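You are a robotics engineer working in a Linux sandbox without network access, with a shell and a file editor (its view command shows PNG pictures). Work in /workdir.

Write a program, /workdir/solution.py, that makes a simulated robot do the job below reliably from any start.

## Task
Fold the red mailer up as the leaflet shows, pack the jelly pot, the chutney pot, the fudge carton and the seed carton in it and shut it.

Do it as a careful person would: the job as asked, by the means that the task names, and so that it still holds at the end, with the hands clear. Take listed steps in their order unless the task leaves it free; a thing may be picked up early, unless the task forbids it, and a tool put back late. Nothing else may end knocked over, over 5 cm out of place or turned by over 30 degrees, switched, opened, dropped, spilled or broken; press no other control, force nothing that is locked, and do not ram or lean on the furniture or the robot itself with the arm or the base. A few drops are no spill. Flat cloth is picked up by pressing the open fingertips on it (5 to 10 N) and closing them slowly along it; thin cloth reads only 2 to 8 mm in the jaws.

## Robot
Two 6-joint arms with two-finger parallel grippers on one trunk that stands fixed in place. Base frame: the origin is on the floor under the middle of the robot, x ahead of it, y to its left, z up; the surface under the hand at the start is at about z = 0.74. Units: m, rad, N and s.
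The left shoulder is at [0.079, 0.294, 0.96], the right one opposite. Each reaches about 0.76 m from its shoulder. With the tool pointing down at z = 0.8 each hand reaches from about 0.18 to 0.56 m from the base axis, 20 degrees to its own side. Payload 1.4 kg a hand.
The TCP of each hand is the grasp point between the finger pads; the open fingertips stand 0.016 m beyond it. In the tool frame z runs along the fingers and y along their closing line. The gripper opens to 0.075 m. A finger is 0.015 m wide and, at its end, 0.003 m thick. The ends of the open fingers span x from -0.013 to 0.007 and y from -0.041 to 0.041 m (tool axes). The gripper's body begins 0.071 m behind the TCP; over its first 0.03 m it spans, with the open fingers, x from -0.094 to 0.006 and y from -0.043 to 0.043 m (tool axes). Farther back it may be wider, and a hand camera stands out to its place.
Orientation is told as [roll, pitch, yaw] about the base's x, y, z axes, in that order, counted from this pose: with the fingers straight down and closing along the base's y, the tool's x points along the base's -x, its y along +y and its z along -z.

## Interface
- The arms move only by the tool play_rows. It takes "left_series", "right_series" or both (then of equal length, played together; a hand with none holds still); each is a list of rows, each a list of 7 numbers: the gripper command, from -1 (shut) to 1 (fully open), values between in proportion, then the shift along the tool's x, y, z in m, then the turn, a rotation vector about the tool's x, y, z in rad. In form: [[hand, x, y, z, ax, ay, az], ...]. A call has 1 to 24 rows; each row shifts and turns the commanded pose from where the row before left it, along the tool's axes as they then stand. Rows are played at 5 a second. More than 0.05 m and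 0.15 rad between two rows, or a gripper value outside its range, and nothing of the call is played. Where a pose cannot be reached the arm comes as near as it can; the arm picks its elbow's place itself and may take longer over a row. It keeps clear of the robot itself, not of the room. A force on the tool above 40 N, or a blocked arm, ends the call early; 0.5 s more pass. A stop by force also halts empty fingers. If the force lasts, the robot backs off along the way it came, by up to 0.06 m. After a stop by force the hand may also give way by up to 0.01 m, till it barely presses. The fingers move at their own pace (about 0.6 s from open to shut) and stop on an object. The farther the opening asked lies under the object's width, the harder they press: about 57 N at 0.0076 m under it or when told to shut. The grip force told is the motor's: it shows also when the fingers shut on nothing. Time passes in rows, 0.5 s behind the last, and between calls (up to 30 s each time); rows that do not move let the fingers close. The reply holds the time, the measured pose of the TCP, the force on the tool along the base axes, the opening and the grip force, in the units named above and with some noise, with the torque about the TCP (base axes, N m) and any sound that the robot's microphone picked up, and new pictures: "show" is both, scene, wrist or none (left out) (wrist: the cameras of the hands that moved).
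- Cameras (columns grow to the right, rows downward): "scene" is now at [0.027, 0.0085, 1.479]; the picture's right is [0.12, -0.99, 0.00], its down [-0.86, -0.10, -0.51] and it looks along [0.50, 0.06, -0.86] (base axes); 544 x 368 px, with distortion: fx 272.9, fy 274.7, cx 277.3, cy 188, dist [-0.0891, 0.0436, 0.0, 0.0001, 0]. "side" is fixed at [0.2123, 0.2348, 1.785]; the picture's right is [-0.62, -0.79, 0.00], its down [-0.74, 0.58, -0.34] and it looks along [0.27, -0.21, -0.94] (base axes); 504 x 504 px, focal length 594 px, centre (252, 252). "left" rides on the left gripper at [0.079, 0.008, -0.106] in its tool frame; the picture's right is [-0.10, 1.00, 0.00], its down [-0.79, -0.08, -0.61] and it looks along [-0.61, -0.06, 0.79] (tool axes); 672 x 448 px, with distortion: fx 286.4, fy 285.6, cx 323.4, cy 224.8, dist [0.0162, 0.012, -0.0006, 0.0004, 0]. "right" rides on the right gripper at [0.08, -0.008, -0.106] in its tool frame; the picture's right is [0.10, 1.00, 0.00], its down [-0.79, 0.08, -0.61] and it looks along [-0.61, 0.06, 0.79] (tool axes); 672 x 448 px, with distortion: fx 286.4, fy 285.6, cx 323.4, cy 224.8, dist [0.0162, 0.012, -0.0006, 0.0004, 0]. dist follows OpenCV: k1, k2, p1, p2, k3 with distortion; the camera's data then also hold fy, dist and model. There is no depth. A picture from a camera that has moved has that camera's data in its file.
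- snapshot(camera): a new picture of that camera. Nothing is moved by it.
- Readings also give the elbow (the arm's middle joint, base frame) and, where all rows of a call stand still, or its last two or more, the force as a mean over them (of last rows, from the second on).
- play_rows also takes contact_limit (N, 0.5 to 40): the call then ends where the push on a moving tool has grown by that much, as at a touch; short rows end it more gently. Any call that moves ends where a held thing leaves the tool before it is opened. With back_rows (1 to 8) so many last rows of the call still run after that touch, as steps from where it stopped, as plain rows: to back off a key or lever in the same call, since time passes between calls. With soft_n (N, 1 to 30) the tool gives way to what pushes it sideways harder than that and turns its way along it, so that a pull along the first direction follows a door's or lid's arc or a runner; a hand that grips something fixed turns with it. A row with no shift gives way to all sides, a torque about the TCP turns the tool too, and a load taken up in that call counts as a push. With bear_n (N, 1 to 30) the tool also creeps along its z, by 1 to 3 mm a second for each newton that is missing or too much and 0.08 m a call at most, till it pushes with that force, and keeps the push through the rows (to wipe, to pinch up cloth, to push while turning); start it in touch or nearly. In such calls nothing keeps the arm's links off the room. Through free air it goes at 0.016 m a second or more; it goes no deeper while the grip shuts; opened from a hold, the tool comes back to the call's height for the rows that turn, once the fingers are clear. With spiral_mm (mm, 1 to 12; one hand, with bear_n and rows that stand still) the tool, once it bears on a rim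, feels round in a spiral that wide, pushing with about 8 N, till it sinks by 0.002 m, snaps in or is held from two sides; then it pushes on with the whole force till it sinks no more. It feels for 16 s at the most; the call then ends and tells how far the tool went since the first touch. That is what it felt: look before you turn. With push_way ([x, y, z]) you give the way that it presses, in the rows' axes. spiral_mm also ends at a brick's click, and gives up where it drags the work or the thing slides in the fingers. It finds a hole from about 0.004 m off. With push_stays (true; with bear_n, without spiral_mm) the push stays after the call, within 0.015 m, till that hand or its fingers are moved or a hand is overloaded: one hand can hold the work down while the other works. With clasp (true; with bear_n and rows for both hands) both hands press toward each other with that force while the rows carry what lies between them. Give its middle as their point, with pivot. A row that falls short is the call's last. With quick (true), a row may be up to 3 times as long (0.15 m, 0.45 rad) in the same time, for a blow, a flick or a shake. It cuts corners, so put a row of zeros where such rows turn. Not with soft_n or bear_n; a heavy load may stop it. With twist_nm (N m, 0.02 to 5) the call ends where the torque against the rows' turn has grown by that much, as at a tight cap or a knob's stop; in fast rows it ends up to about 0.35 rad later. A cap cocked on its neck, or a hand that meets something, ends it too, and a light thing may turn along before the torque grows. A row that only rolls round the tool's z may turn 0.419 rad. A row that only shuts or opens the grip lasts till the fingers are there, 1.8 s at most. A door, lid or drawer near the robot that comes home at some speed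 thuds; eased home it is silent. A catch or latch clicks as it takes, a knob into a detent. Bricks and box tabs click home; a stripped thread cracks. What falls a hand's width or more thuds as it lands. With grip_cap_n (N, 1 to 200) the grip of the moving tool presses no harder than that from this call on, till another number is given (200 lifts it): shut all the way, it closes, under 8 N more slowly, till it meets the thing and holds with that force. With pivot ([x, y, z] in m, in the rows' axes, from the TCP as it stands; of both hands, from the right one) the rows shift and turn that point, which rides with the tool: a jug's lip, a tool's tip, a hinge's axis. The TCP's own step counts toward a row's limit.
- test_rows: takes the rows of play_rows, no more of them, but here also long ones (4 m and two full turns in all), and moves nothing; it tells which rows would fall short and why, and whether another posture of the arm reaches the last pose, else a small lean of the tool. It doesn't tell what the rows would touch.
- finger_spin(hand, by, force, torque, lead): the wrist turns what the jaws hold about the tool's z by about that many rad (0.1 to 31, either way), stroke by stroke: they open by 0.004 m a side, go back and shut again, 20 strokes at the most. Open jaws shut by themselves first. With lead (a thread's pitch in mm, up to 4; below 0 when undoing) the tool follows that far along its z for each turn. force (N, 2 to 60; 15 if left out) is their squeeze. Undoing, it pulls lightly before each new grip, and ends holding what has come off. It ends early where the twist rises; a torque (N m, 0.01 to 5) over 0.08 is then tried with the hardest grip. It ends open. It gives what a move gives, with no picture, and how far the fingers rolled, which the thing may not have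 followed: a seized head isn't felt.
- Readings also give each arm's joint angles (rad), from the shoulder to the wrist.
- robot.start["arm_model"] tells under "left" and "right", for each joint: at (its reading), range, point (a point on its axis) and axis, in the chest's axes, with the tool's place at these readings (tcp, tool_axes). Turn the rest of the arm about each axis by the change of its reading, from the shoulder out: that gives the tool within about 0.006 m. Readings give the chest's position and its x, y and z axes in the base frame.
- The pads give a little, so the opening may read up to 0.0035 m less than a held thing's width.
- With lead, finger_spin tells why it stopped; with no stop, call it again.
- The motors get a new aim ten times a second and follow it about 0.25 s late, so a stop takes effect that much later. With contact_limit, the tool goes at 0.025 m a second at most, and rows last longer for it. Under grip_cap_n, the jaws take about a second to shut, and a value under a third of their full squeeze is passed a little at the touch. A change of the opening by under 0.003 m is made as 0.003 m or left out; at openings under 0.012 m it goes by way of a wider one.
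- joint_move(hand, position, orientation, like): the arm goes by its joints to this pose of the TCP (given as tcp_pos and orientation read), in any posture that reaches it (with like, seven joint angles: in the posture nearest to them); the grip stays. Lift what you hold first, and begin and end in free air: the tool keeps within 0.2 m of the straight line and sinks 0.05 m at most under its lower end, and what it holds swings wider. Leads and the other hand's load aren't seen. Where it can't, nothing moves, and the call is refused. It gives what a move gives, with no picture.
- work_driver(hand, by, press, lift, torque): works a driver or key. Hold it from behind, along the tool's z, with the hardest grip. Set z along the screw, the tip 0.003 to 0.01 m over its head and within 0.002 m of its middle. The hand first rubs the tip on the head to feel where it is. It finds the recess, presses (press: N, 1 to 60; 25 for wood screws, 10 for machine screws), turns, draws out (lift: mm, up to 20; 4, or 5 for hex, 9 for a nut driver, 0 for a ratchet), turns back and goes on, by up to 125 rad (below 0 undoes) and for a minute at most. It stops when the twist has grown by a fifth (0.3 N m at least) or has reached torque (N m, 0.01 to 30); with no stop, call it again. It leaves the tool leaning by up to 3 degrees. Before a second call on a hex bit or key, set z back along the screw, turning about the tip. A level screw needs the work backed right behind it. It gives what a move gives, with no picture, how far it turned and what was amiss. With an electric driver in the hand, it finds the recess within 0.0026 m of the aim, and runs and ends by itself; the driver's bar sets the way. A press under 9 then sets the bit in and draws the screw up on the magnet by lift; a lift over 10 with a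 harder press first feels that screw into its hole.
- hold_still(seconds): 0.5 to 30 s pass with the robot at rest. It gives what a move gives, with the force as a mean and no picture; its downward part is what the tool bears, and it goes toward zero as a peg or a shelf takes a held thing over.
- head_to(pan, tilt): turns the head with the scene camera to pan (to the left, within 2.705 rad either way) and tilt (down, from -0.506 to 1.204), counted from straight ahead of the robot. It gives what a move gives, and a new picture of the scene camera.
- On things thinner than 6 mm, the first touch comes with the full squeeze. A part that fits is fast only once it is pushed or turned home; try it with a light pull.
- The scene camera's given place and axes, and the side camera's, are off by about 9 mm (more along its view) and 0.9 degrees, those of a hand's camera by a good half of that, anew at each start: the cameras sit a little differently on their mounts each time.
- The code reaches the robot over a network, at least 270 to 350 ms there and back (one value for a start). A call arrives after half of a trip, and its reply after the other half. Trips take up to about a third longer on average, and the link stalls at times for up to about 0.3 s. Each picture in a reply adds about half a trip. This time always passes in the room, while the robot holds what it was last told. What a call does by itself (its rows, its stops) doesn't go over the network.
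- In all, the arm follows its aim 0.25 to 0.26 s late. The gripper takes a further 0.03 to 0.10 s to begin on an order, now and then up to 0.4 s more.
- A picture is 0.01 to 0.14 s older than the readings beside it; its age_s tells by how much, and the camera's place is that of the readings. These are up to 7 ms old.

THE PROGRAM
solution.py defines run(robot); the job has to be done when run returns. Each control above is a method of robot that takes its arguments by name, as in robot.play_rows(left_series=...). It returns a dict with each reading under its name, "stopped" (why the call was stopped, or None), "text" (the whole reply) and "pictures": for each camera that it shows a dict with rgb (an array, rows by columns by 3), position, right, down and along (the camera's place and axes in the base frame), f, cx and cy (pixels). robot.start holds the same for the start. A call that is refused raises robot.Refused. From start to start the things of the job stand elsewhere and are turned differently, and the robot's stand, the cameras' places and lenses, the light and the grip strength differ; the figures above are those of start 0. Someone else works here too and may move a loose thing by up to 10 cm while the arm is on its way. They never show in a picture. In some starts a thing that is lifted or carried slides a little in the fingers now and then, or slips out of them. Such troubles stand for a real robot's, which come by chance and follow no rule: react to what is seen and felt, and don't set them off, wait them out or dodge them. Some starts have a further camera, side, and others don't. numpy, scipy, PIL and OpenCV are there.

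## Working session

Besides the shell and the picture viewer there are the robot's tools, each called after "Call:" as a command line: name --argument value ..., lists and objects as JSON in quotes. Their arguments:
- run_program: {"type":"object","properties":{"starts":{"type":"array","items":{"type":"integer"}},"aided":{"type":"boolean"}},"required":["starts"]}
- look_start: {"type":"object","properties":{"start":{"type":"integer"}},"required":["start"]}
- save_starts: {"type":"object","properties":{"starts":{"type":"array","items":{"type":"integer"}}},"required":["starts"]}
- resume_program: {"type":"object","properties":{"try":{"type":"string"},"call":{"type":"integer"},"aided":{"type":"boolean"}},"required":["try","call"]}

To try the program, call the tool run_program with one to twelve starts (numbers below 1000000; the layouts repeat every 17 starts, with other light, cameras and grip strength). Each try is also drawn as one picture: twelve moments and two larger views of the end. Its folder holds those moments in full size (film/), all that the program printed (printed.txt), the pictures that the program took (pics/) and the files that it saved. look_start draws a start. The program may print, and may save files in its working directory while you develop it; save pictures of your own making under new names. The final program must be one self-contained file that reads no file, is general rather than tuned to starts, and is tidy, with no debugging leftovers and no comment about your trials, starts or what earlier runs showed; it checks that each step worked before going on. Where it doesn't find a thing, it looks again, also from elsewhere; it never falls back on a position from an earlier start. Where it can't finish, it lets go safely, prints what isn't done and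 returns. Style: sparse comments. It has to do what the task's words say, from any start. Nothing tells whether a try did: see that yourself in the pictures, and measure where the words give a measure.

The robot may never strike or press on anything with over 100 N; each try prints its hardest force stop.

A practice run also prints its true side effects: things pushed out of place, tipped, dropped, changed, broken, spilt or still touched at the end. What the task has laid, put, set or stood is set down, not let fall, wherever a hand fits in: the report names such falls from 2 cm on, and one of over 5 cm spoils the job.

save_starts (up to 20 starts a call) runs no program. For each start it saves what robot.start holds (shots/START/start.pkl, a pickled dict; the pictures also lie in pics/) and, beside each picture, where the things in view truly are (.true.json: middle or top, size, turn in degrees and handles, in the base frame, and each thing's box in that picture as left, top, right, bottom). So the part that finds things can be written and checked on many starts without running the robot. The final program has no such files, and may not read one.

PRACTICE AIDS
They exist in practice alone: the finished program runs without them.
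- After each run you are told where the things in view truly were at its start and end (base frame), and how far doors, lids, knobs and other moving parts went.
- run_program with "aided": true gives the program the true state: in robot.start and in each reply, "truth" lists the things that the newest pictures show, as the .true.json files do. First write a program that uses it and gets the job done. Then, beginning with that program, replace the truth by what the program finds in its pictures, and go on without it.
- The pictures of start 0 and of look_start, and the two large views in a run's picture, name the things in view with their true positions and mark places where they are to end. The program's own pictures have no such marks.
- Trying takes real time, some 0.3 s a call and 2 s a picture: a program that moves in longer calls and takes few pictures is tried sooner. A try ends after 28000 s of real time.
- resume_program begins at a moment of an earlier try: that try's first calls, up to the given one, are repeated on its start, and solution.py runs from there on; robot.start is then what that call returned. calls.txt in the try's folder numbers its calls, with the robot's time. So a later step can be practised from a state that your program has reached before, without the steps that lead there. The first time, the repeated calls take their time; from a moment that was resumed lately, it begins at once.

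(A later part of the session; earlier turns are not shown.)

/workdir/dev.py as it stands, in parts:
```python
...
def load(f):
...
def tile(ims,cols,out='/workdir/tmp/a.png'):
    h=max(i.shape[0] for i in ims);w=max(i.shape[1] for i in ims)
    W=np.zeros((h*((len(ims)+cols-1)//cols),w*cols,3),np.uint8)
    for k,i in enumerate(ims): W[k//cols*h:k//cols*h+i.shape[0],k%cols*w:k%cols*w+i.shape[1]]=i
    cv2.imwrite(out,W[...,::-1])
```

```bash
cd /workdir && cat src/walls.py src/pack.py src/lid.py src/debug.py
```

```text
def slant(s, lean, forward):
    """Fingers that come from the mailer's side s and from its front, by these angles."""
    return -s * U * np.tan(np.radians(lean)) + V * np.tan(np.radians(forward)) - UP


class Walls(Folding):
    def side(self, hand):
        return -SIDE[hand]

    def pinch(self, hand, tip, along, camera, via=(), force=6, gap=.045):
        a = self.arms
        first, *others = [(*self.pose(p, along, camera), gap) for p in (*via, tip + UP * .06)]
        a.move(hand, *a.swing(hand, first), *others)
        a.settle(hand)
        at = self.pose(tip, along, camera)
        a.move(hand, (*at, gap), step=.02)
        a.move(hand, (*at, .012), (*at, .012), (*at, 0), (*at, 0), (*at, 0))
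        if force:
            a.move(hand, loaded(hand, *at, self.box.world(tip), -UP * force))
        say(self, 'pinch', [hand])  #D

    def unpinch(self, hand, gap=.04, by=.07):
        a = self.arms
        at = a.pose(hand)
        a.move(hand, at, (*at, gap), (*at, gap), (*at, gap), a.raised(hand, by), step=.02)

    def hold_front(self, hand):
        s = self.side(hand)
        self.pinch(hand, vec(s * .055, -.061, .027), slant(s, 33, 0), s * U)

    def turn(self, hand, o, yaw):
        a, s = self.arms, self.side(hand)
        high = slant(s, 45, 0)
        a.move(hand, *[self.pose(p, d, s * U) for p, d in ((vec(0, .17, .15), slant(s, 30, -35)), (vec(0, .15, .28), high), (vec(0, -.05, .27), high))])
        tip, along = vec(0, -.063, .027), slant(s, 18, 0)
        self.pinch(hand, tip, along, s * U, via=[vec(0, -.063, .13)], force=0)
        m, way = self.box, []
        for f in np.linspace(0, 1, 8):
            self.box = Mailer(m.o + f * (o - m.o), m.yaw + f * wrap(yaw - m.yaw, 180), m.ang)
            way.append(self.pose(tip + UP * .002, along, s * U))
        a.move(hand, *way, self.pose(tip, along, s * U), turn=.08)
        say(self, 'turned', [hand])  #D
        self.unpinch(hand)

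    def ear(self, hand, wall, camera, stages, hold):
        a, s, t = self.arms, self.side(hand), 1 if wall == 'back' else -1
        R, shift = frames(self.box.ang)[wall]

        def at(angle, lean, forward, r=.035, z=.025, up=0.):
            tip = vec(s * (.1 + r * cd(angle) + .005 * sd(angle)), t * (.059 + z), CARD / 2 + r * sd(angle) - .005 * cd(angle))
            return (*self.pose(R @ tip + shift + UP * up, slant(s, lean, forward), camera), 0)

        a.move(hand, *a.swing(hand, at(*stages[0], r=.085, up=.04)), at(*stages[0], r=.075))
        a.settle(hand)
        a.move(hand, *[at(*x) for x in stages], step=.012)
        say(self, 'ear', [hand])  #D
        self.wait(hold)
        back = [x for x in stages[::-1] if x[0] > .45 * stages[-1][0] - 5]
        a.move(hand, *[at(*x) for x in back], at(*back[-1], r=.06, up=.01), at(*back[-1], r=.09, up=.05), step=.02)
        say(self, 'off', [hand])  #D

    def ears(self, hand):
        s = self.side(hand)
        self.ear(hand, 'back', -V, ((-25, 48, 0), (0, 48, 0), (30, 48, 10), (60, 48, 25), (80, 48, 40), (95, 48, 45)), 2)
        self.arms.move(hand, self.pose(vec(s * .22, -.01, .1), slant(s, 40, 30), s * U - V))
        self.ear(hand, 'back', s * U, ((20, 45, 35), (45, 40, 32), (70, 35, 28), (90, 30, 28), (115, 25, 28), (140, 20, 28), (152, 20, 28)), 5)
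        self.ear(hand, 'front', s * U, ((-25, 30, 15), (0, 30, 15), (22, 30, 12), (45, 30, 8), (68, 28, 5), (90, 25, 3), (115, 22, 0), (140, 20, 0), (152, 20, 0)), 5)

    def right_walls(self, hand):
        """Sets the held front wall upright and pushes the back wall up from behind."""
        a, s, holder, m = self.arms, self.side(hand), OTHER[hand], self.box
        turn, pivot = rotv(-m.R @ U * np.radians(89 - m.ang['front'])), m.world(-.059 * V)
        a.move(holder, (pivot + turn @ (a.aim[holder][0] - pivot), turn @ a.aim[holder][1]))

        def at(u, v, z=.09):
            return (*self.pose(vec(s * u, v, z), slant(s, 48, 0), -V), 0)

        a.move(hand, *a.swing(hand, at(.22, .11, .12)), at(.1, .115))
        a.move(hand, at(.1, .035), step=.012)
        say(self, 'righted')  #D
        self.wait(1)
        a.move(hand, at(.1, .1), step=.008)
        a.move(hand, at(.22, .11, .12))
        self.robot.snapshot(camera='scene')  #D
        say(self, 'let go')  #D

    def tipped(self, pose, out, angle):
        """A holding hand's pose with the mailer's side `out` raised by that angle."""
        m = self.box
        turn, pivot = rotv(m.R @ np.cross(out, UP) * np.radians(angle)), m.world(-out * .16)
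        return pivot + turn @ (pose[0] - pivot) + UP * .004, turn @ pose[1]

    def side_wall(self, hand):
        a, out, holder = self.arms, self.side(hand) * U, OTHER[hand]

        def inner(tip, tilt, gap, force=0 * U, forward=28):
            p, R, gap = self.pad(out, -V, tip, tilt, gap, forward, -1)
            return (*loaded(hand, p, R, self.box.world(tip), self.box.R @ force), gap)

        def rolled(bend, tilt, gap, push):
            normal = out * cd(bend) + UP * sd(bend)
            tip = (out * (.103 - .0068 * sd(bend / 2) - .038 * sd(bend)) + .003 * normal
                   + UP * (.0597 + .0068 * cd(bend / 2) + .038 * cd(bend)))
            return inner(tip, tilt, gap, -push * (UP * sd(bend) + out * max(0, cd(bend))))

        a.move(hand, *a.swing(hand, inner(out * .25 + UP * .06, 48, 0, forward=10)), inner(out * .245 + UP * .008, 48, 0, forward=10))
        a.settle(hand)
        down, level = a.aim[holder], a.pose(holder)
        a.move(holder, level, self.tipped(level, out, 4.5), self.tipped(level, out, 4.5), step=.01)
        say(self, 'tipped')  #D
        a.move(hand, inner(out * .208 + UP * .008, 48, 0, forward=10), step=.012)
        say(self, 'under')  #D
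        a.move(holder, level, down, step=.01)
        say(self, 'down')  #D
        self.look()
        a.move(hand, *[inner(behind(out, .103, .1, x, .005), 48 - x / 20, x / 90 * .04, 1.3 * (UP * cd(x) - out * sd(x)), 10 + x / 5)
                       for x in (15, 30, 45, 60, 75, 90)], step=.012)
        say(self, 'upright', [hand])  #D
        self.look()
        a.move(hand, *[rolled(*x) for x in ((22, 42, .055, 3), (45, 40, .06, 3), (68, 35, .06, 3), (90, 30, .058, 3),
                                            (112, 18, .049, 4), (135, 6, .04, 6))], step=.008)
        say(self, 'rolled', [hand])  #D

        def astride(z, tilt, gap, down=0):
            tip = out * .1045 + UP * z
            p, R, gap = self.pad(out, -V, tip, tilt, gap, 28)
            return (*loaded(hand, p, R, self.box.world(tip), -UP * down), gap)

        a.move(hand, astride(.026, 0, .032, 7), astride(.017, 0, .028, 7), astride(.017, 0, .028, 7), step=.006)
        say(self, 'deep', [hand])  #D
        z = self.box.local(a.point(hand))[2]
        for tilt, gap in ((0, .028), (4, .022), (9, .016), (9, .011), (4, 0), (0, 0)):
            a.move(hand, astride(z, tilt, gap), astride(z, tilt, gap))
            say(self, f'{tilt} {gap}', [hand])  #D
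        self.unpinch(hand, .03, .065)
        self.hold(hand, out * .0985 + UP * .063, slant(0, 0, 28), -V, force=19)
        self.wait(1)
        self.release(hand, .03)

    def hold_side(self, hand):
        self.pinch(hand, vec(self.side(hand) * .0995, -.01, .032), slant(0, 0, 28), -V, force=8)


# hand, length, width, height, place in the tray, tilt of the fingers
GOODS = {'jelly pot': ('left', .044, .044, .032, (-.046, .027), 33),
         'chutney pot': ('left', .044, .044, .032, (-.046, -.02), 25),
         'fudge carton': ('right', .06, .034, .02, (.052, .004), 28),
         'seed carton': ('right', .056, .038, .018, (.003, .004), 28)}
GRASP = vec(-.002, 0, .008)


def room(hand, p, R):
    """How freely the arm stands at a pose, clear of its joints' ends and of the trunk; below 0 it can't."""
    q, free = ik(hand, p, R)
    pts = np.vstack(hand_hulls(p, R, OPEN)[4:] + arm_hulls(hand, q)[2:])
    trunk = np.maximum(pts[:, 0] - .185, np.abs(pts[:, 2] - .885) - .07).min()
    return min(free - .04, 10 * trunk)


def gripping(point, heading, tilt):
    ahead = vec(cd(heading), sd(heading), 0)
    return tool(point, ahead * sd(tilt) - UP * cd(tilt), -ahead, GRASP)


class Packing(Walls):
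    def lean_lid(self, hand):
        a, s = self.arms, self.side(hand)

        def at(angle, r=.09):
            tip = vec(s * .04, .0575 + r * sd(angle), .06 + r * cd(angle))
            return (*self.pose(tip, slant(s, 20, 62), -V), 0)

        a.move(hand, *a.swing(hand, at(-40, .11)), at(-20), *[at(x) for x in (0, 20, 42)], step=.02)
        self.wait(2)
        say(self, 'leant', [hand])  #D
        a.move(hand, at(20), at(-10), at(-40, .11), step=.025)

    def take(self, name, spot, yaw):
        a, (hand, length, width, height, _, tilt) = self.arms, GOODS[name]
        point = vec(*spot[:2], TABLE + .004 + .45 * height)
        radial = np.degrees(np.arctan2(spot[1] - .3 * SIDE[hand], spot[0] - .06))
        headings = radial + np.arange(-90, 91, 15) if length == width else (yaw, yaw + 180)
        heading = max(headings, key=lambda h: min(.3, *[room(hand, *gripping(point + UP * z, h, tilt)) for z in (0, .1)])
                      - .001 * abs(wrap(h - radial, 180)))

        def at(z, gap):
            return (*gripping(point + UP * z, heading, tilt), gap)

        a.move(hand, *a.swing(hand, at(.1, OPEN)), at(.04, OPEN))
        a.settle(hand)
        a.move(hand, at(0, OPEN), at(0, OPEN), step=.02)
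        a.move(hand, *[at(0, 0)] * 3, grip_cap_n=14)
        a.move(hand, at(.03, 0), at(.12, 0), carrying=True)
        say(self, 'took', [hand])  #D

    def put(self, name):
        a, (hand, length, width, height, place, tilt) = self.arms, GOODS[name]
        point = self.box.world((*place, CARD + .004 + .45 * height))

        def at(z, gap):
            return (*gripping(point + UP * z, self.box.yaw + 90, tilt), gap)

        a.move(hand, *a.swing(hand, (at(.13, 0)[0] - self.box.R @ V * .04 + UP * .01 + self.box.R @ U * self.side(hand) * .1 - self.box.R @ V * .02, *at(0, 0)[1:])), (at(.12, 0)[0] - self.box.R @ V * .04, *at(0, 0)[1:]), at(.075, 0), carrying=True)
        a.settle(hand)
        a.move(hand, at(.02, 0), at(-.003, 0), at(-.003, 0), step=.015, carrying=True)
        say(self, 'down', [hand])  #D
        a.move(hand, *[at(-.001, width + .008)] * 3)
        a.move(hand, at(.03, width + .008), at(.11, width + .008), step=.025)
        say(self, 'put', [hand])  #D


def coming(s, azimuth, tilt):
    """Fingers and camera of a hand that comes from the mailer's side s (azimuth 0) or from its front (90)."""
    out = s * U * cd(azimuth) - V * sd(azimuth)
    return leaning(out, tilt), out


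def on_panel(name, point, **angles):
    """A point of the flat blank and its panel's turn, with the tray up and the lid's hinges at these angles."""
    R, shift = frames({'back': 90, **angles})[name]
    return R @ np.asarray(point, float) + shift, R


class Closing(Packing):
    def hold_front(self, hand):
        s = self.side(hand)
        self.pinch(hand, vec(s * .048, -.061, .037), slant(s, 45, 0), s * U, gap=.03, force=8)

    def tuck_grip(self, hand, lid=0, tuck=0, out=0., down=0, lean=38):
        s = self.side(hand)
        along = vec(-s * sd(lean), -cd(lean), 0)
        tip, R = on_panel('tuck', vec(s * .028, .256, CARD / 2) - along * out, lid=lid, tuck=tuck)
        return loaded(hand, *self.pose(tip, R @ along, s * U), self.box.world(tip), self.box.R @ vec(0, sd(lid) * .8, -1) * down)

    def hold_tuck(self, hand):
        a, lid = self.arms, self.box.ang['lid'] + self.box.ang['back'] - 90
        a.move(hand, *a.swing(hand, (*self.tuck_grip(hand, 0, 25, .12), .05)), (*self.tuck_grip(hand, lid, 0, .06), .05))
        a.settle(hand)
        at = self.tuck_grip(hand, lid)
        a.move(hand, at, (*at, .012), (*at, .012), (*at, 0), (*at, 0), (*at, 0), self.tuck_grip(hand, down=5), step=.02)
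        say(self, 'tuck held', [hand])  #D

    def let_tuck_go(self, hand, lid=0, tuck=0):
        a = self.arms
        at = a.pose(hand)
        a.move(hand, at, *[(*at, .04)] * 3, self.tuck_grip(hand, lid, tuck, .07), step=.02)

    def wing(self, hand, upto, hold):
        a, s = self.arms, self.side(hand)

        def at(angle, r=.037, force=0., up=0.):
            tip, R = on_panel('lid', (s * (.092 + r * cd(angle) + .005 * sd(angle)), .183, CARD / 2 + r * sd(angle) - .005 * cd(angle)))
            azimuth = np.interp(angle, (-35, -8, 0, 30, 60, 90, 120, 150), (-14, -8, -14, -8, 10, 30, 50, 65))
            push = self.box.R @ R @ vec(-s * sd(angle), 0, cd(angle)) * force
            return (*loaded(hand, *self.pose(tip + UP * up, *coming(s, azimuth, 50)), self.box.world(tip), push), 0)

        a.move(hand, *a.swing(hand, at(-8, .11)), at(-25, .08), at(-35))
        a.settle(hand)
        for x in (0, 30, 60, 90, 120, upto):
            a.move(hand, at(x - 15, force=3.5 * (x > 0)), at(x, force=3.5), step=.012)
            say(self, f'wing {x}')  #D
        self.wait(hold)
        a.move(hand, at(120, force=1), at(90), at(60), at(50, .07), at(50, .11, up=.03), step=.02)
        say(self, 'off', [hand])  #D

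    def behind_lid(self, hand, angle, d=.09, force=0., off=.005):
        s = self.side(hand)
        tip, R = on_panel('lid', (0, .1172 + d, -off), lid=angle)
        pose = self.pose(tip, *coming(s, np.interp(angle, (0, 45, 90), (-14, -5, 15)), np.interp(angle, (0, 90), (48, 30))))
        return (*loaded(hand, *pose, self.box.world(tip), self.box.R @ (R @ UP * force)), 0)

    def turn_tuck(self, hand):
        """Turns the held tuck flap over; the lid leans back to add to what the wrist can turn."""
        a = self.arms
        for lid, tuck in ((0, 30), (-8, 65), (-22, 97), (-35, 112), (-45, 124)):
            a.move(hand, self.tuck_grip(hand, lid, tuck, down=2))
            say(self, f'turn {lid} {tuck}', [hand])  #D
        self.wait(6)
        a.move(hand, *[self.tuck_grip(hand, lid, tuck, down=1) for lid, tuck in ((-30, 105), (-10, 84), (3, 74))])
        say(self, 'back', [hand])  #D
        self.let_tuck_go(hand, 0, 72)
        say(self, 'let go', [hand])  #D

    def fork(self, hand, lid, tuck, inward=0., closing=0., wider=0., up=0., r=.035):
        """The open hand with its front fingertip on the tuck flap and its rear one on the lid."""
        s, pitch = self.side(hand), .55 * max(lid, 0)
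        tip = on_panel('tuck', (s * .02, .232 + r, -.001), tuck=tuck, lid=lid)[0] + UP * up
        gap = (r * sd(tuck) + .003) / cd(lid - pitch) + wider
        turn = rx(pitch)
        pose = self.pose(tip + turn @ V * gap / 2, turn @ slant(s, 35, 0), s * U)
        push = rx(lid) @ (-inward * UP - closing * V)
        return (*loaded(hand, *pose, self.box.world(tip), self.box.R @ push), gap)

    def on_lid(self, hand, z, force=0., u=.05, v=-.02):
        s = self.side(hand)
        tip = vec(s * u, v, z)
        return (*loaded(hand, *self.pose(tip, *coming(s, 15, 45)), self.box.world(tip), -UP * force), 0)

    def shut(self, hand):
        a, s, other = self.arms, self.side(hand), OTHER[hand]
        lid, tuck = self.box.ang['lid'] + self.box.ang['back'] - 90, self.box.ang['tuck']
        a.move(other, *a.swing(other, self.on_lid(other, .13, u=.17)))
        a.move(hand, *[self.fork(hand, lid, tuck, up=up, r=.04, wider=.016) for up in (.04, .012)])
        a.settle(hand)
        a.move(hand, self.fork(hand, lid, tuck, r=.04, wider=.016), step=.01)
        for x in ((0, 85, 2.5, 0, .016), (0, 100, 4.5, 0, .016), (0, 112, 6.5, 0, .016), (0, 112, 6.5), (15, 112, 5, 1), (32, 112, 4, 1.5), (48, 112, 3, 2),
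                  (60, 112, 2.5, 2), (70, 112, 2, 2.2), (78, 112, 2, 2.5)):
            a.move(hand, self.fork(hand, *x), self.fork(hand, *x), step=.01)
            say(self, f'fork {x}', [hand])  #D
        self.robot.snapshot(camera=other)  #D
        a.move(other, self.on_lid(other, .115), self.on_lid(other, .08, 3), step=.015)
        say(self, 'over')  #D
        p, R = a.pose(hand)
        a.move(hand, (p - R[:, 2] * .01, R), (p - R[:, 2] * .08, R), step=.012)
        say(self, 'out')  #D
        for z, f in ((.07, 4), (.061, 5), (.061, 9), (.061, 14)):
            a.move(other, self.on_lid(other, z, f), self.on_lid(other, z, f), step=.01)
            say(self, f'press {f}', [other])  #D
        self.wait(4)
        a.move(other, self.on_lid(other, .065), self.on_lid(other, .13), step=.015)
        say(self, 'off', [other])  #D


import time, pickle
np.set_printoptions(precision=3, suppress=True, linewidth=200)
STD = ('t:', 'left_', 'right_', 'chest', 'head', 'left joints', 'right joints', 'stops so far')
TRUE_NAME = {'front': 'front wall', 'back': 'back wall', 'lid': 'lid', 'tuck': 'tuck flap'}
for _n, _s in (('R', 'right'), ('L', 'left')):
    for _a, _b in (('fear', 'front ear'), ('bear', 'back ear'), ('outer', 'outer wall'), ('top', 'wall top'), ('inner', 'inner wall'), ('wing', 'lid wing')):
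        TRUE_NAME[_a + _n] = _s + ' ' + _b


class Spy:
    """Wraps the robot: logs replies and keeps the truth."""
    def __init__(s, robot):
        s._r = robot; s.start = robot.start; s.Refused = robot.Refused; s.T = {}; s.fresh = set(); s.n = 0; s.t = 0; s.job = None; s.told = {}
        s.note(robot.start, 'start')
    def note(s, r, name):
        if r.get('truth') is not None:
            s.fresh = set()
            for t in r['truth']: s.T[t['name']] = t; s.fresh.add(t['name'])
        s.t = r.get('t', s.t)
        with open('log.pkl', 'ab') as f: pickle.dump(dict(n=s.n, call=name, r=dict(r)), f)
        if s.job:
            a = s.job.arms; keep = {k: (v.__dict__ if isinstance(v, Mailer) else v) for k, v in s.job.__dict__.items() if k not in ('robot', 'arms')}
            with open('state.pkl', 'ab') as f: pickle.dump(dict(t=s.t, n=s.n, arms=(a.aim, a.sent, a.lead, a.gap), T=s.T, job=keep), f)
    def __getattr__(s, name):
        f = getattr(s._r, name)
        def g(**kw):
            r = f(**kw); s.n += 1; s.note(r, name)
            if name in ('play_rows', 'hold_still'):
                extra = [l[:150] for l in r['text'].split('\n') if l and not l.startswith(STD)]
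                if extra: print(f'  >>#{s.n}', extra)
            return r
        return g
    def ang(s):
        return {k: s.T['red mailer ' + v]['now'] for k, v in TRUE_NAME.items() if 'red mailer ' + v in s.T}
    def place(s):
        m = s.T['red mailer']; return vec(*m['centre'][:2], TABLE), m['yaw']
    def angles(s):
        old, s.told = getattr(s, 'told', {}), dict(getattr(s, 'told', {}))
        new = {k: a for k, a in s.ang().items() if abs(a - old.get(k, 0)) > 1.4}; s.told.update(new)
        return ' '.join(f"{k}={a:.0f}" for k, a in new.items())


def say(job, tag='', hands=SIDE, at=TIP):
    s, a, m = job.robot, job.arms, job.box
    o = f'#{s.n} {tag} '
    for h in hands:
        o += f"{h[0]}{np.round(m.local(a.point(h, at)) * 1e3).astype(int)} F{np.round(m.R.T @ a.push(h), 1)} g{a.opening(h) * 1e3:.0f} "
    if 'red mailer' in s.T:
        t = s.T['red mailer']
        o += f"| M{np.round(m.local(vec(*t['centre'])) * 1e3).astype(int)} y{wrap(t['yaw'] - m.yaw, 180):.0f} t{t['tilt']} | {s.angles()}"
    print(o)


def fingers(job, hand, tag=''):
    a, m, s = job.arms, job.box, job.robot
    g = a.opening(hand) / 2 + .0015
    print(f'#{s.n} {tag}', *[np.round(m.local(a.point(hand, vec(.005, k * g, .016))) * 1e3).astype(int) for k in (1, -1)], 'F', np.round(m.R.T @ a.push(hand), 1),
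          {k: v for k, v in s.ang().items() if abs(v) > .4}, np.round(m.local(vec(*s.T['red mailer']['centre'])) * 1e3).astype(int))


def begin(cls, robot, run=None, n=None):
    j = cls(Spy(robot)); j.robot.job = j
    if run:
        with open(f'/workdir/runs/{run}/state.pkl', 'rb') as f:
            while f.peek(1):
                d = pickle.load(f)
                if d['n'] == n:
                    j.arms.aim, j.arms.sent, j.arms.lead, j.arms.gap = d['arms']; j.robot.T = {**d['T'], **j.robot.T}
                    for k, v in d['job'].items():
                        if isinstance(v, dict) and 'yaw' in v and 'ang' in v: v = Mailer(v['o'], v['yaw'], v['ang'])
                        setattr(j, k, v)
                    j.robot.angles()
                    return j
        print('STATE NOT FOUND')
    return j
```

```bash
cd /workdir && cat dev.py geo.py cal.py cal2.py exp/c2.py mk2.sh; ls exp runs | head -150
```

```text
exec(open('/workdir/src/kin.py').read()+open('/workdir/src/model.py').read()+open('/workdir/src/track.py').read())
import pickle
np.set_printoptions(precision=2,suppress=True,linewidth=200)
def pose(d,h): return np.array(d[h+'_tcp_pos']),Rot.from_euler('xyz',d[h+'_orientation']).as_matrix()@R0
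def joints(d,h): return np.delete(d[h+'_joint angles'],2)
def load(f):
    out=[]
    with open(f,'rb') as f:
        while True:
            try: out.append(pickle.load(f))
            except EOFError: break
    now={}
    for e in out:
        if 'r' in e:
            now={**now,**e['r']}
            for k in ('pictures','truth','heard'): now[k]=e['r'].get(k)
            e['r']=now
    return out
AB={'front wall':'front','back wall':'back','lid':'lid','tuck flap':'tuck'}
for a,n in(('right','R'),('left','L')):
    AB.update({f'{a} front ear':'fear'+n,f'{a} back ear':'bear'+n,f'{a} outer wall':'outer'+n,f'{a} wall top':'top'+n,f'{a} inner wall':'inner'+n,f'{a} lid wing':'wing'+n})
def truth(T,old=None):
    ang=dict(old.ang) if old else {}; m=old
    for t in T or []:
        if t['name']=='red mailer': m=Mailer(vec(*t['centre'][:2],.74),t['yaw'])
        elif 'now' in t: ang[AB[t['name'][11:]]]=t['now']
    m=m.copy(); m.ang=ang
    return m
def mkview(pic,cam,r,shift):
    v=View(pic); v.red_from=.6; hulls=[]; own=[]
    if cam in SIDE:
        p,R=pose(r,cam); v.p=v.p+R@shift[cam]; v.pivot=p; v.sd=(.008,3.)
        own=hand_hulls(p,R,r[cam+'_finger_gap'])[:5]; v.tool=(v.R.T@(p-v.p),v.R.T@R)
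    else: v.pivot=v.p.copy(); v.sd=(.01,1.)
    for h in SIDE:
        if h!=cam: hulls+=hand_hulls(*pose(r,h),r[h+'_finger_gap'])+arm_hulls(h,joints(r,h))
    v.blind=cover(v,own,4)|cover(v,hulls,5)
    return v
def draw(v,m,sc=1):
    im=cv2.resize(v.rgb,None,fx=sc,fy=sc,interpolation=cv2.INTER_CUBIC)
    F=frames(m.ang); eye=m.local(v.p)
    for c in cv2.findContours(v.blind.astype(np.uint8),cv2.RETR_LIST,cv2.CHAIN_APPROX_NONE)[0]: cv2.polylines(im,[(c*sc).astype(np.int32)],True,(0,120,255),1)
    up=np.array([(F[n][0].T@(eye-F[n][1]))[2]>CARD/2 for n in NAMES]); P=place(F,EDGE_PANEL,np.c_[EDGE_AT,CARD*up[EDGE_PANEL]])
    for p in v.project(m.world(P[~hidden(F,eye,P,EDGE_PANEL)])):
        if np.abs(p).max()<2000: cv2.circle(im,tuple(((p+.5)*sc).astype(int)),1,(255,255,0),-1)
    if getattr(v,'match',None):
        for p,r in zip(v.match['px'],v.match['miss']): cv2.circle(im,tuple(((p+.5)*sc).astype(int)),1,(0,255,0) if abs(r)<1.5 else (255,0,255),-1)
    return im
def tile(ims,cols,out='/workdir/tmp/a.png'):
    h=max(i.shape[0] for i in ims);w=max(i.shape[1] for i in ims)
    W=np.zeros((h*((len(ims)+cols-1)//cols),w*cols,3),np.uint8)
    for k,i in enumerate(ims): W[k//cols*h:k//cols*h+i.shape[0],k%cols*w:k%cols*w+i.shape[1]]=i
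    cv2.imwrite(out,W[...,::-1])
"""offline: exec src files + clearance tools"""
import numpy as np
from scipy.optimize import nnls
for f in ('kin','model','track','motion','job','fold','walls','pack','lid'):
    exec(open(f'/workdir/src/{f}.py').read())
np.set_printoptions(precision=3, suppress=True, linewidth=200)
def dist(A,B):
    c=A.mean(0); A=A-c; B=B-c
    M=np.r_[np.c_[A.T,-B.T],[np.r_[np.ones(len(A)),np.zeros(len(B))]*30],[np.r_[np.zeros(len(A)),np.ones(len(B))]*30]]
    x,r=nnls(M,vec(0,0,0,30,30),maxiter=2000); return r
BODY=np.array([(x,y,z) for x in(-.1,.16) for y in(-.4,.4) for z in(.84,.93)])
def panels(m):
    F=frames(m.ang)
    return {n:m.world(np.r_[np.c_[p[3],0*p[3][:,0]],np.c_[p[3],0*p[3][:,0]+CARD]]@F[n][0].T+F[n][1]) for n,p in PANELS.items()}
def whole(h,pose,gap):
    q,room=ik(h,*pose[:2]); return hand_hulls(*pose[:2],gap),arm_hulls(h,q),room,q
PART=['tipA','fingA','tipB','fingB','body','wrist','cam','bracket']
def check(m,poses,tag='',skip_tips=True,show=True):
    """poses: {hand:(p,R,gap)}"""
    P=panels(m); out=tag+' '; W={}; worst=1
    for h,ps in poses.items():
        H,A,room,q=whole(h,ps,ps[2] if len(ps)>2 else 0); W[h]=H+A[1:]
        d=sorted((dist(x,y),PART[i] if i<8 else 'arm',n) for i,x in enumerate(H+A[2:]) for n,y in P.items() if not(skip_tips and i in(0,2)))
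        body=min(dist(x,BODY) for x in H[4:]+A[2:]); tab=min(x[:,2].min() for x in H[4:]+A[2:])-TABLE
        out+=f'| {h[0]} room {room:.2f}(J{np.argmin(np.minimum(q-Q_LO,Q_HI-q))+1}) body {body*1e3:.0f} tab {tab*1e3:.0f} {d[0][1]}-{d[0][2]} {d[0][0]*1e3:.0f} '
    if len(W)==2: out+=f"| hh {min(dist(x,y) for x in W['left'] for y in W['right'])*1e3:.0f}"
    if show: print(out)
    return out
def P(m,tip,along,camera,at=TIP): return tool(m.world(tip),m.R@np.asarray(along,float),m.R@np.asarray(camera,float),at)
def margin(m,h,ps,skip=(),tips=True):
    Pn=panels(m); H,A,room,q=whole(h,ps,ps[2] if len(ps)>2 else 0)
    d=min((dist(x,y),PART[i] if i<8 else 'arm',n) for i,x in enumerate(H+A[2:]) for n,y in Pn.items() if not(tips and i in(0,2)) and not (n in skip and i<4)
          and np.linalg.norm(x.mean(0)-y.mean(0))<.22)
    body=min(dist(x,BODY) for x in H[4:]+A[2:]); tab=min(x[:,2].min() for x in H[4:]+A[2:])-TABLE
    return min(d[0],body-.025,tab-.01,room*.08),d
def dirn(lean,fw,s=1): return -s*U*np.tan(np.radians(lean))+V*np.tan(np.radians(fw))-UP
def eartip(m,s,t,a,r=.04,off=.005,z=.028):
    F=frames(m.ang)['back' if t>0 else 'front']
    return F[0]@vec(s*(.1+r*cd(a)+off*sd(a)),t*(.059+z),CARD/2+r*sd(a)-off*cd(a))+F[1]
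from dev import *
exec(open('/workdir/src/motion.py').read())
import sys
def getfits(run):
    L=load(f'runs/{run}/log.pkl'); m=None; out=[]; sh={h:[] for h in SIDE}
    for e in L:
        r=e['r']
        for c,pic in (r.get('pictures') or {}).items():
            if c in SIDE and r[c+'_finger_gap']>.07:
                s=camera_shift(View(pic),*pose(r,c),r[c+'_finger_gap'])
                if s is not None: sh[c].append(s)
    print({h:(len(s),np.median(s,0)*1e3,np.std(s,0)*1e3) if s else None for h,s in sh.items()})
    shift={h:np.median(s,0) if s else np.zeros(3) for h,s in sh.items()}
    for e in L:
        r=e['r']; m=truth(r.get('truth'),m); m.ang={}
        if e['call']!='snapshot': continue
        for c,pic in r['pictures'].items():
            if c not in SIDE: continue
            v=mkview(pic,c,r,shift); v.sd=(.015,4.)
            f=fit(m,[v],reaches=(40,24,14,8,4,3))
            p,R=pose(r,c); pt=v.p+v.R@v.tool[0]; Rt=v.R@v.tool[1]
            out.append(dict(n=e['n'],h=c,q=joints(r,c),p=p,R=R,pt=pt,Rt=Rt,hits=f.hits.sum(),tried=f.tried.sum(),spread=v.spread,gap=r[c+'_finger_gap'],F=r[c+'_contact_force'],m=m,match=v.match,view=v))
    return out,shift
if __name__=='__main__':
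    for run in sys.argv[1:]:
        o,shift=getfits(run)
        for d in o:
            dq=np.degrees(ik(d['h'],d['pt'],d['Rt'])[0]-ik(d['h'],d['p'],d['R'])[0])
            print(d['n'],d['h'][0],int(d['hits']),int(d['tried']),'q',np.round(np.degrees(d['q'])).astype(int),'dq',np.round(dq,1),'dtip',np.round((d['pt']+d['Rt']@TIP-d['p']-d['R']@TIP)*1e3).astype(int),'drot',np.round(np.degrees(logr(d['R'].T@d['Rt'])),1),'g' if d['gap']<.01 else '')
from cal import *
from scipy.optimize import least_squares
import os
def data(run):
    f=f'tmp/cal_{run}.pkl'
    if not os.path.exists(f):
        o,shift=getfits(run)
        for d in o:
            v=d.pop('view'); d['cp'],d['cR']=v.p,v.R; d['intr']=(v.f,v.c,v.k); d['shift']=shift[d['h']]
            d['Rc']=v.tool[1].T; d['pc']=-d['Rc']@v.tool[0]-d['shift']
            m=d.pop('m'); d['mo'],d['myaw']=m.o,m.yaw
        pickle.dump(o,open(f,'wb'))
    return pickle.load(open(f,'rb'))
MASS=[(2,.5,.7),(3,.5,.6),(4,.5,.4)]
def gravity(h,q):
    p,R,links=fk(h,q,True); P=[l[0] for l in links]
    pts=[((P[1]+P[2])/2,1.2,2),((P[2]+P[3])/2,.9,3),(P[4],.45,4),(p+R@vec(-.03,0,-.1),.9,6)]
    return np.array([sum(a@np.cross(c-o,vec(0,0,-9.81*m)) for c,m,k in pts if i<k) for i,(o,a) in enumerate(links)])
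def solve(o,h,terms,verbose=True):
    H=[d for d in o if d['h']==h]
    for a,b in zip([H[0]]+H,H): b['dir']=np.tanh((b['q']-a['q'])/.02)
    D=[d for d in o if d['h']==h and d['hits']>.5*d['tried'] and d['hits']>80 and d['gap']>.05]
    for d in D: d['q0']=ik(h,d['p'],d['R'])[0]; d['g']=gravity(h,d['q0'])
    sd=np.r_[[3.]*6,[8.]*3,[1.]*3,[.3,.3,.3],[1. if 'g' in terms else 1e-4]*6,[.5 if 's' in terms else 1e-4]*6,[.02 if 'k' in terms else 1e-6]*6,[3 if 'b' in terms else 1e-4]*3,[.5 if 'b' in terms else 1e-4]*3]
    def model(x,d):
        dq=x[:6]+x[15:21]*d['g']+x[21:27]*d['dir']+x[27:33]*np.degrees(d['q0']-vec(.5,.6,1.6,.4,1.57,0))
        p,R=fk(h,d['q0']+np.radians(dq)); B=rotv(np.radians(x[36:39])); c=vec(0,0,.96)
        p,R=c+B@(p-c)+x[33:36]/1e3,B@R
        return p,R,p+R@(d['pc']+x[6:9]/1e3),R@rotv(np.radians(x[9:12]))@d['Rc']
    def res(x):
        out=[x/sd]
        for d in D:
            _,_,cp,cR=model(x,d); v=View.__new__(View); v.f,v.c,v.k=d['intr']; v.p,v.R=cp,cR; e=d['match']; ok=np.abs(e['miss'])<1.5
            m=Mailer(d['mo']+[x[12]/1e3,x[13]/1e3,0],d['myaw']+x[14])
            out.append(((v.project(m.world(e['flat'][ok]))-e['px'][ok])*e['n'][ok]).sum(1)/3)
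        return np.concatenate(out)
    s=least_squares(res,np.zeros(len(sd)),x_scale=sd); x=s.x
    err=[]
    for d in D:
        p,R,cp,cR=model(x,d); t=p+R@TIP; loc=cR.T@(t-cp)
        m=Mailer(d['mo']+[x[12]/1e3,x[13]/1e3,0],d['myaw']+x[14]); m0=Mailer(d['mo'],d['myaw'])
        err.append(np.r_[(m.world(m0.local(d['cp']+d['cR']@loc))-t)*1e3,np.degrees(logr(cR.T@m.R@m0.R.T@d['cR']))])
    err=np.array(err)
    print(h,terms,len(D),'px rms %.2f'%(3*np.sqrt((s.fun[len(sd):]**2).mean())),'tip sd',err[:,:3].std(0),'rot sd',err[:,3:].std(0))
    if verbose:
        print('   dq',x[:6],'cam',x[6:9],x[9:12],'apex',D[0]['shift']*1e3,'m',x[12:15])
        for t,sl in (('g',slice(15,21)),('s',slice(21,27)),('k',slice(27,33)),('b',slice(33,39))):
            if t in terms: print('  ',t,np.round(x[sl],3))
    return x
if __name__=='__main__':
    for run in sys.argv[2:]:
        o=data(run)
        for h in SIDE:
            for t in sys.argv[1].split(','): solve(o,h,t)


SURVEY=((.28,.45,.2,0,0,90),(.33,.17,.19,0,0,90),(.42,.2,.17,20,15,0),(.4,.2,.09,0,40,0),(.36,.15,.12,45,30,45),(.38,.13,.11,90,25,90),(.37,.16,.09,0,45,90),(.44,.14,.1,10,25,60),(.27,.2,.1,10,10,10))
def sp(h,x,y,z,az,tilt,cam):
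    s=SIDE[h]; return tool(vec(x,s*y,TABLE+z),leaning(vec(-sd(az),s*cd(az),0),tilt),vec(-sd(cam),s*cd(cam),0))
def run(robot):
    j = begin(Closing, robot); a = j.arms
    for k, r in enumerate(SURVEY):
        ways = {h: a.swing(h, (*sp(h, *r), OPEN)) for h in SIDE}
        n = max(map(len, ways.values()))
        a.play({h: w + [w[-1]] * (n + 2 - len(w)) for h, w in ways.items()}, show='wrist')
        if k == 0: j.robot.head_to(pan=0, tilt=1.0); j.robot.snapshot(camera='side')
        if k in (1, 8): j.robot.snapshot(camera='scene')
#!/bin/bash
cd /workdir/src; cat kin.py model.py track.py motion.py job.py fold.py walls.py pack.py lid.py debug.py ../"$1" > ../solution.py; cd ..; python3 -m py_compile solution.py
exp:
c1.py
c2.py
e1.py
e10.py
e11.py
e12.py
e13.py
e2.py
e3.py
e4.py
e5.py
e6.py
e7.py
e8.py
e9.py
x1.py
x10.py
x11.py
x12.py
x13.py
x14.py
x15.py
x16.py
x17.py
x2.py
x3.py
x4.py
x5.py
x6.py
x7.py
x8.py
x9.py

runs:
002_start1
003_start1
004_start1
005_start1
006_start1
007_start1
008_start1
009_start1
010_start1
011_start1
012_start1
013_start1
014_start1
015_start14
016_start1
017_start1
018_start9
019_start9
020_start9
021_start9
022_start9
023_start12
023_start3
023_start4
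023_start5
024_start9
025_start9
026_start9
027_start9
028_start9
029_start9
030_start9
031_start9
032_start9
033_start9
034_start9
035_start9
036_start9
037_start9
038_start9
039_start9
040_start9
041_start9
042_start9
043_start9
044_start9
045_start9
046_start9
047_start9
048_start9
049_start9
050_start9
051_start9
052_start9
053_start9
054_start9
055_start9
056_start1
056_start3
056_start9
058_start102
058_start104
058_start106
058_start107
058_start109
058_start114
058_start115
058_start116
058_start3
058_start9
```

```bash
cd /workdir && ls runs/058_start9 runs/058_start9/pics | head -70; cat > tmp/show58.py <<'E'
import sys; sys.path.insert(0,'/workdir')
from dev import *
L=load(f'/workdir/runs/{sys.argv[1]}/log.pkl')
ims=[]
for e in L:
    for c,p in (e['r'].get('pictures') or {}).items():
        if c in sys.argv[2].split(','): ims.append(cv2.resize(np.asarray(p['rgb']),None,fx=float(sys.argv[3]),fy=float(sys.argv[3]),interpolation=cv2.INTER_AREA)); print(e['n'],e['call'],c)
tile(ims,int(sys.argv[4]))
E
python3 tmp/show58.py 058_start102 left,right,scene 0.5 5
```

```text
runs/058_start9:
calls.txt
film
film.png
log.pkl
pics
printed.txt
solution.py
state.pkl

runs/058_start9/pics:
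000_left.json
000_left.png
000_right.json
000_right.png
000_scene.json
000_scene.png
000_side.json
000_side.png
001_left.json
001_left.png
001_right.json
001_right.png
003_scene.json
003_scene.png
004_side.json
004_side.png
005_left.json
005_left.png
005_right.json
005_right.png
006_scene.json
006_scene.png
007_left.json
007_left.png
007_right.json
007_right.png
008_left.json
008_left.png
008_right.json
008_right.png
010_left.json
010_left.png
010_right.json
010_right.png
011_left.json
011_left.png
011_right.json
011_right.png
013_left.json
013_left.png
013_right.json
013_right.png
014_left.json
014_left.png
014_right.json
014_right.png
016_left.json
016_left.png
016_right.json
016_right.png
017_scene.json
017_scene.png
0 start scene
0 start right
0 start left
1 play_rows right
1 play_rows left
2 head_to scene
4 play_rows right
4 play_rows left
5 snapshot scene
6 play_rows right
6 play_rows left
7 play_rows right
7 play_rows left
8 play_rows right
8 play_rows left
9 play_rows right
9 play_rows left
10 play_rows right
10 play_rows left
11 play_rows right
11 play_rows left
12 play_rows right
12 play_rows left
13 snapshot scene
```

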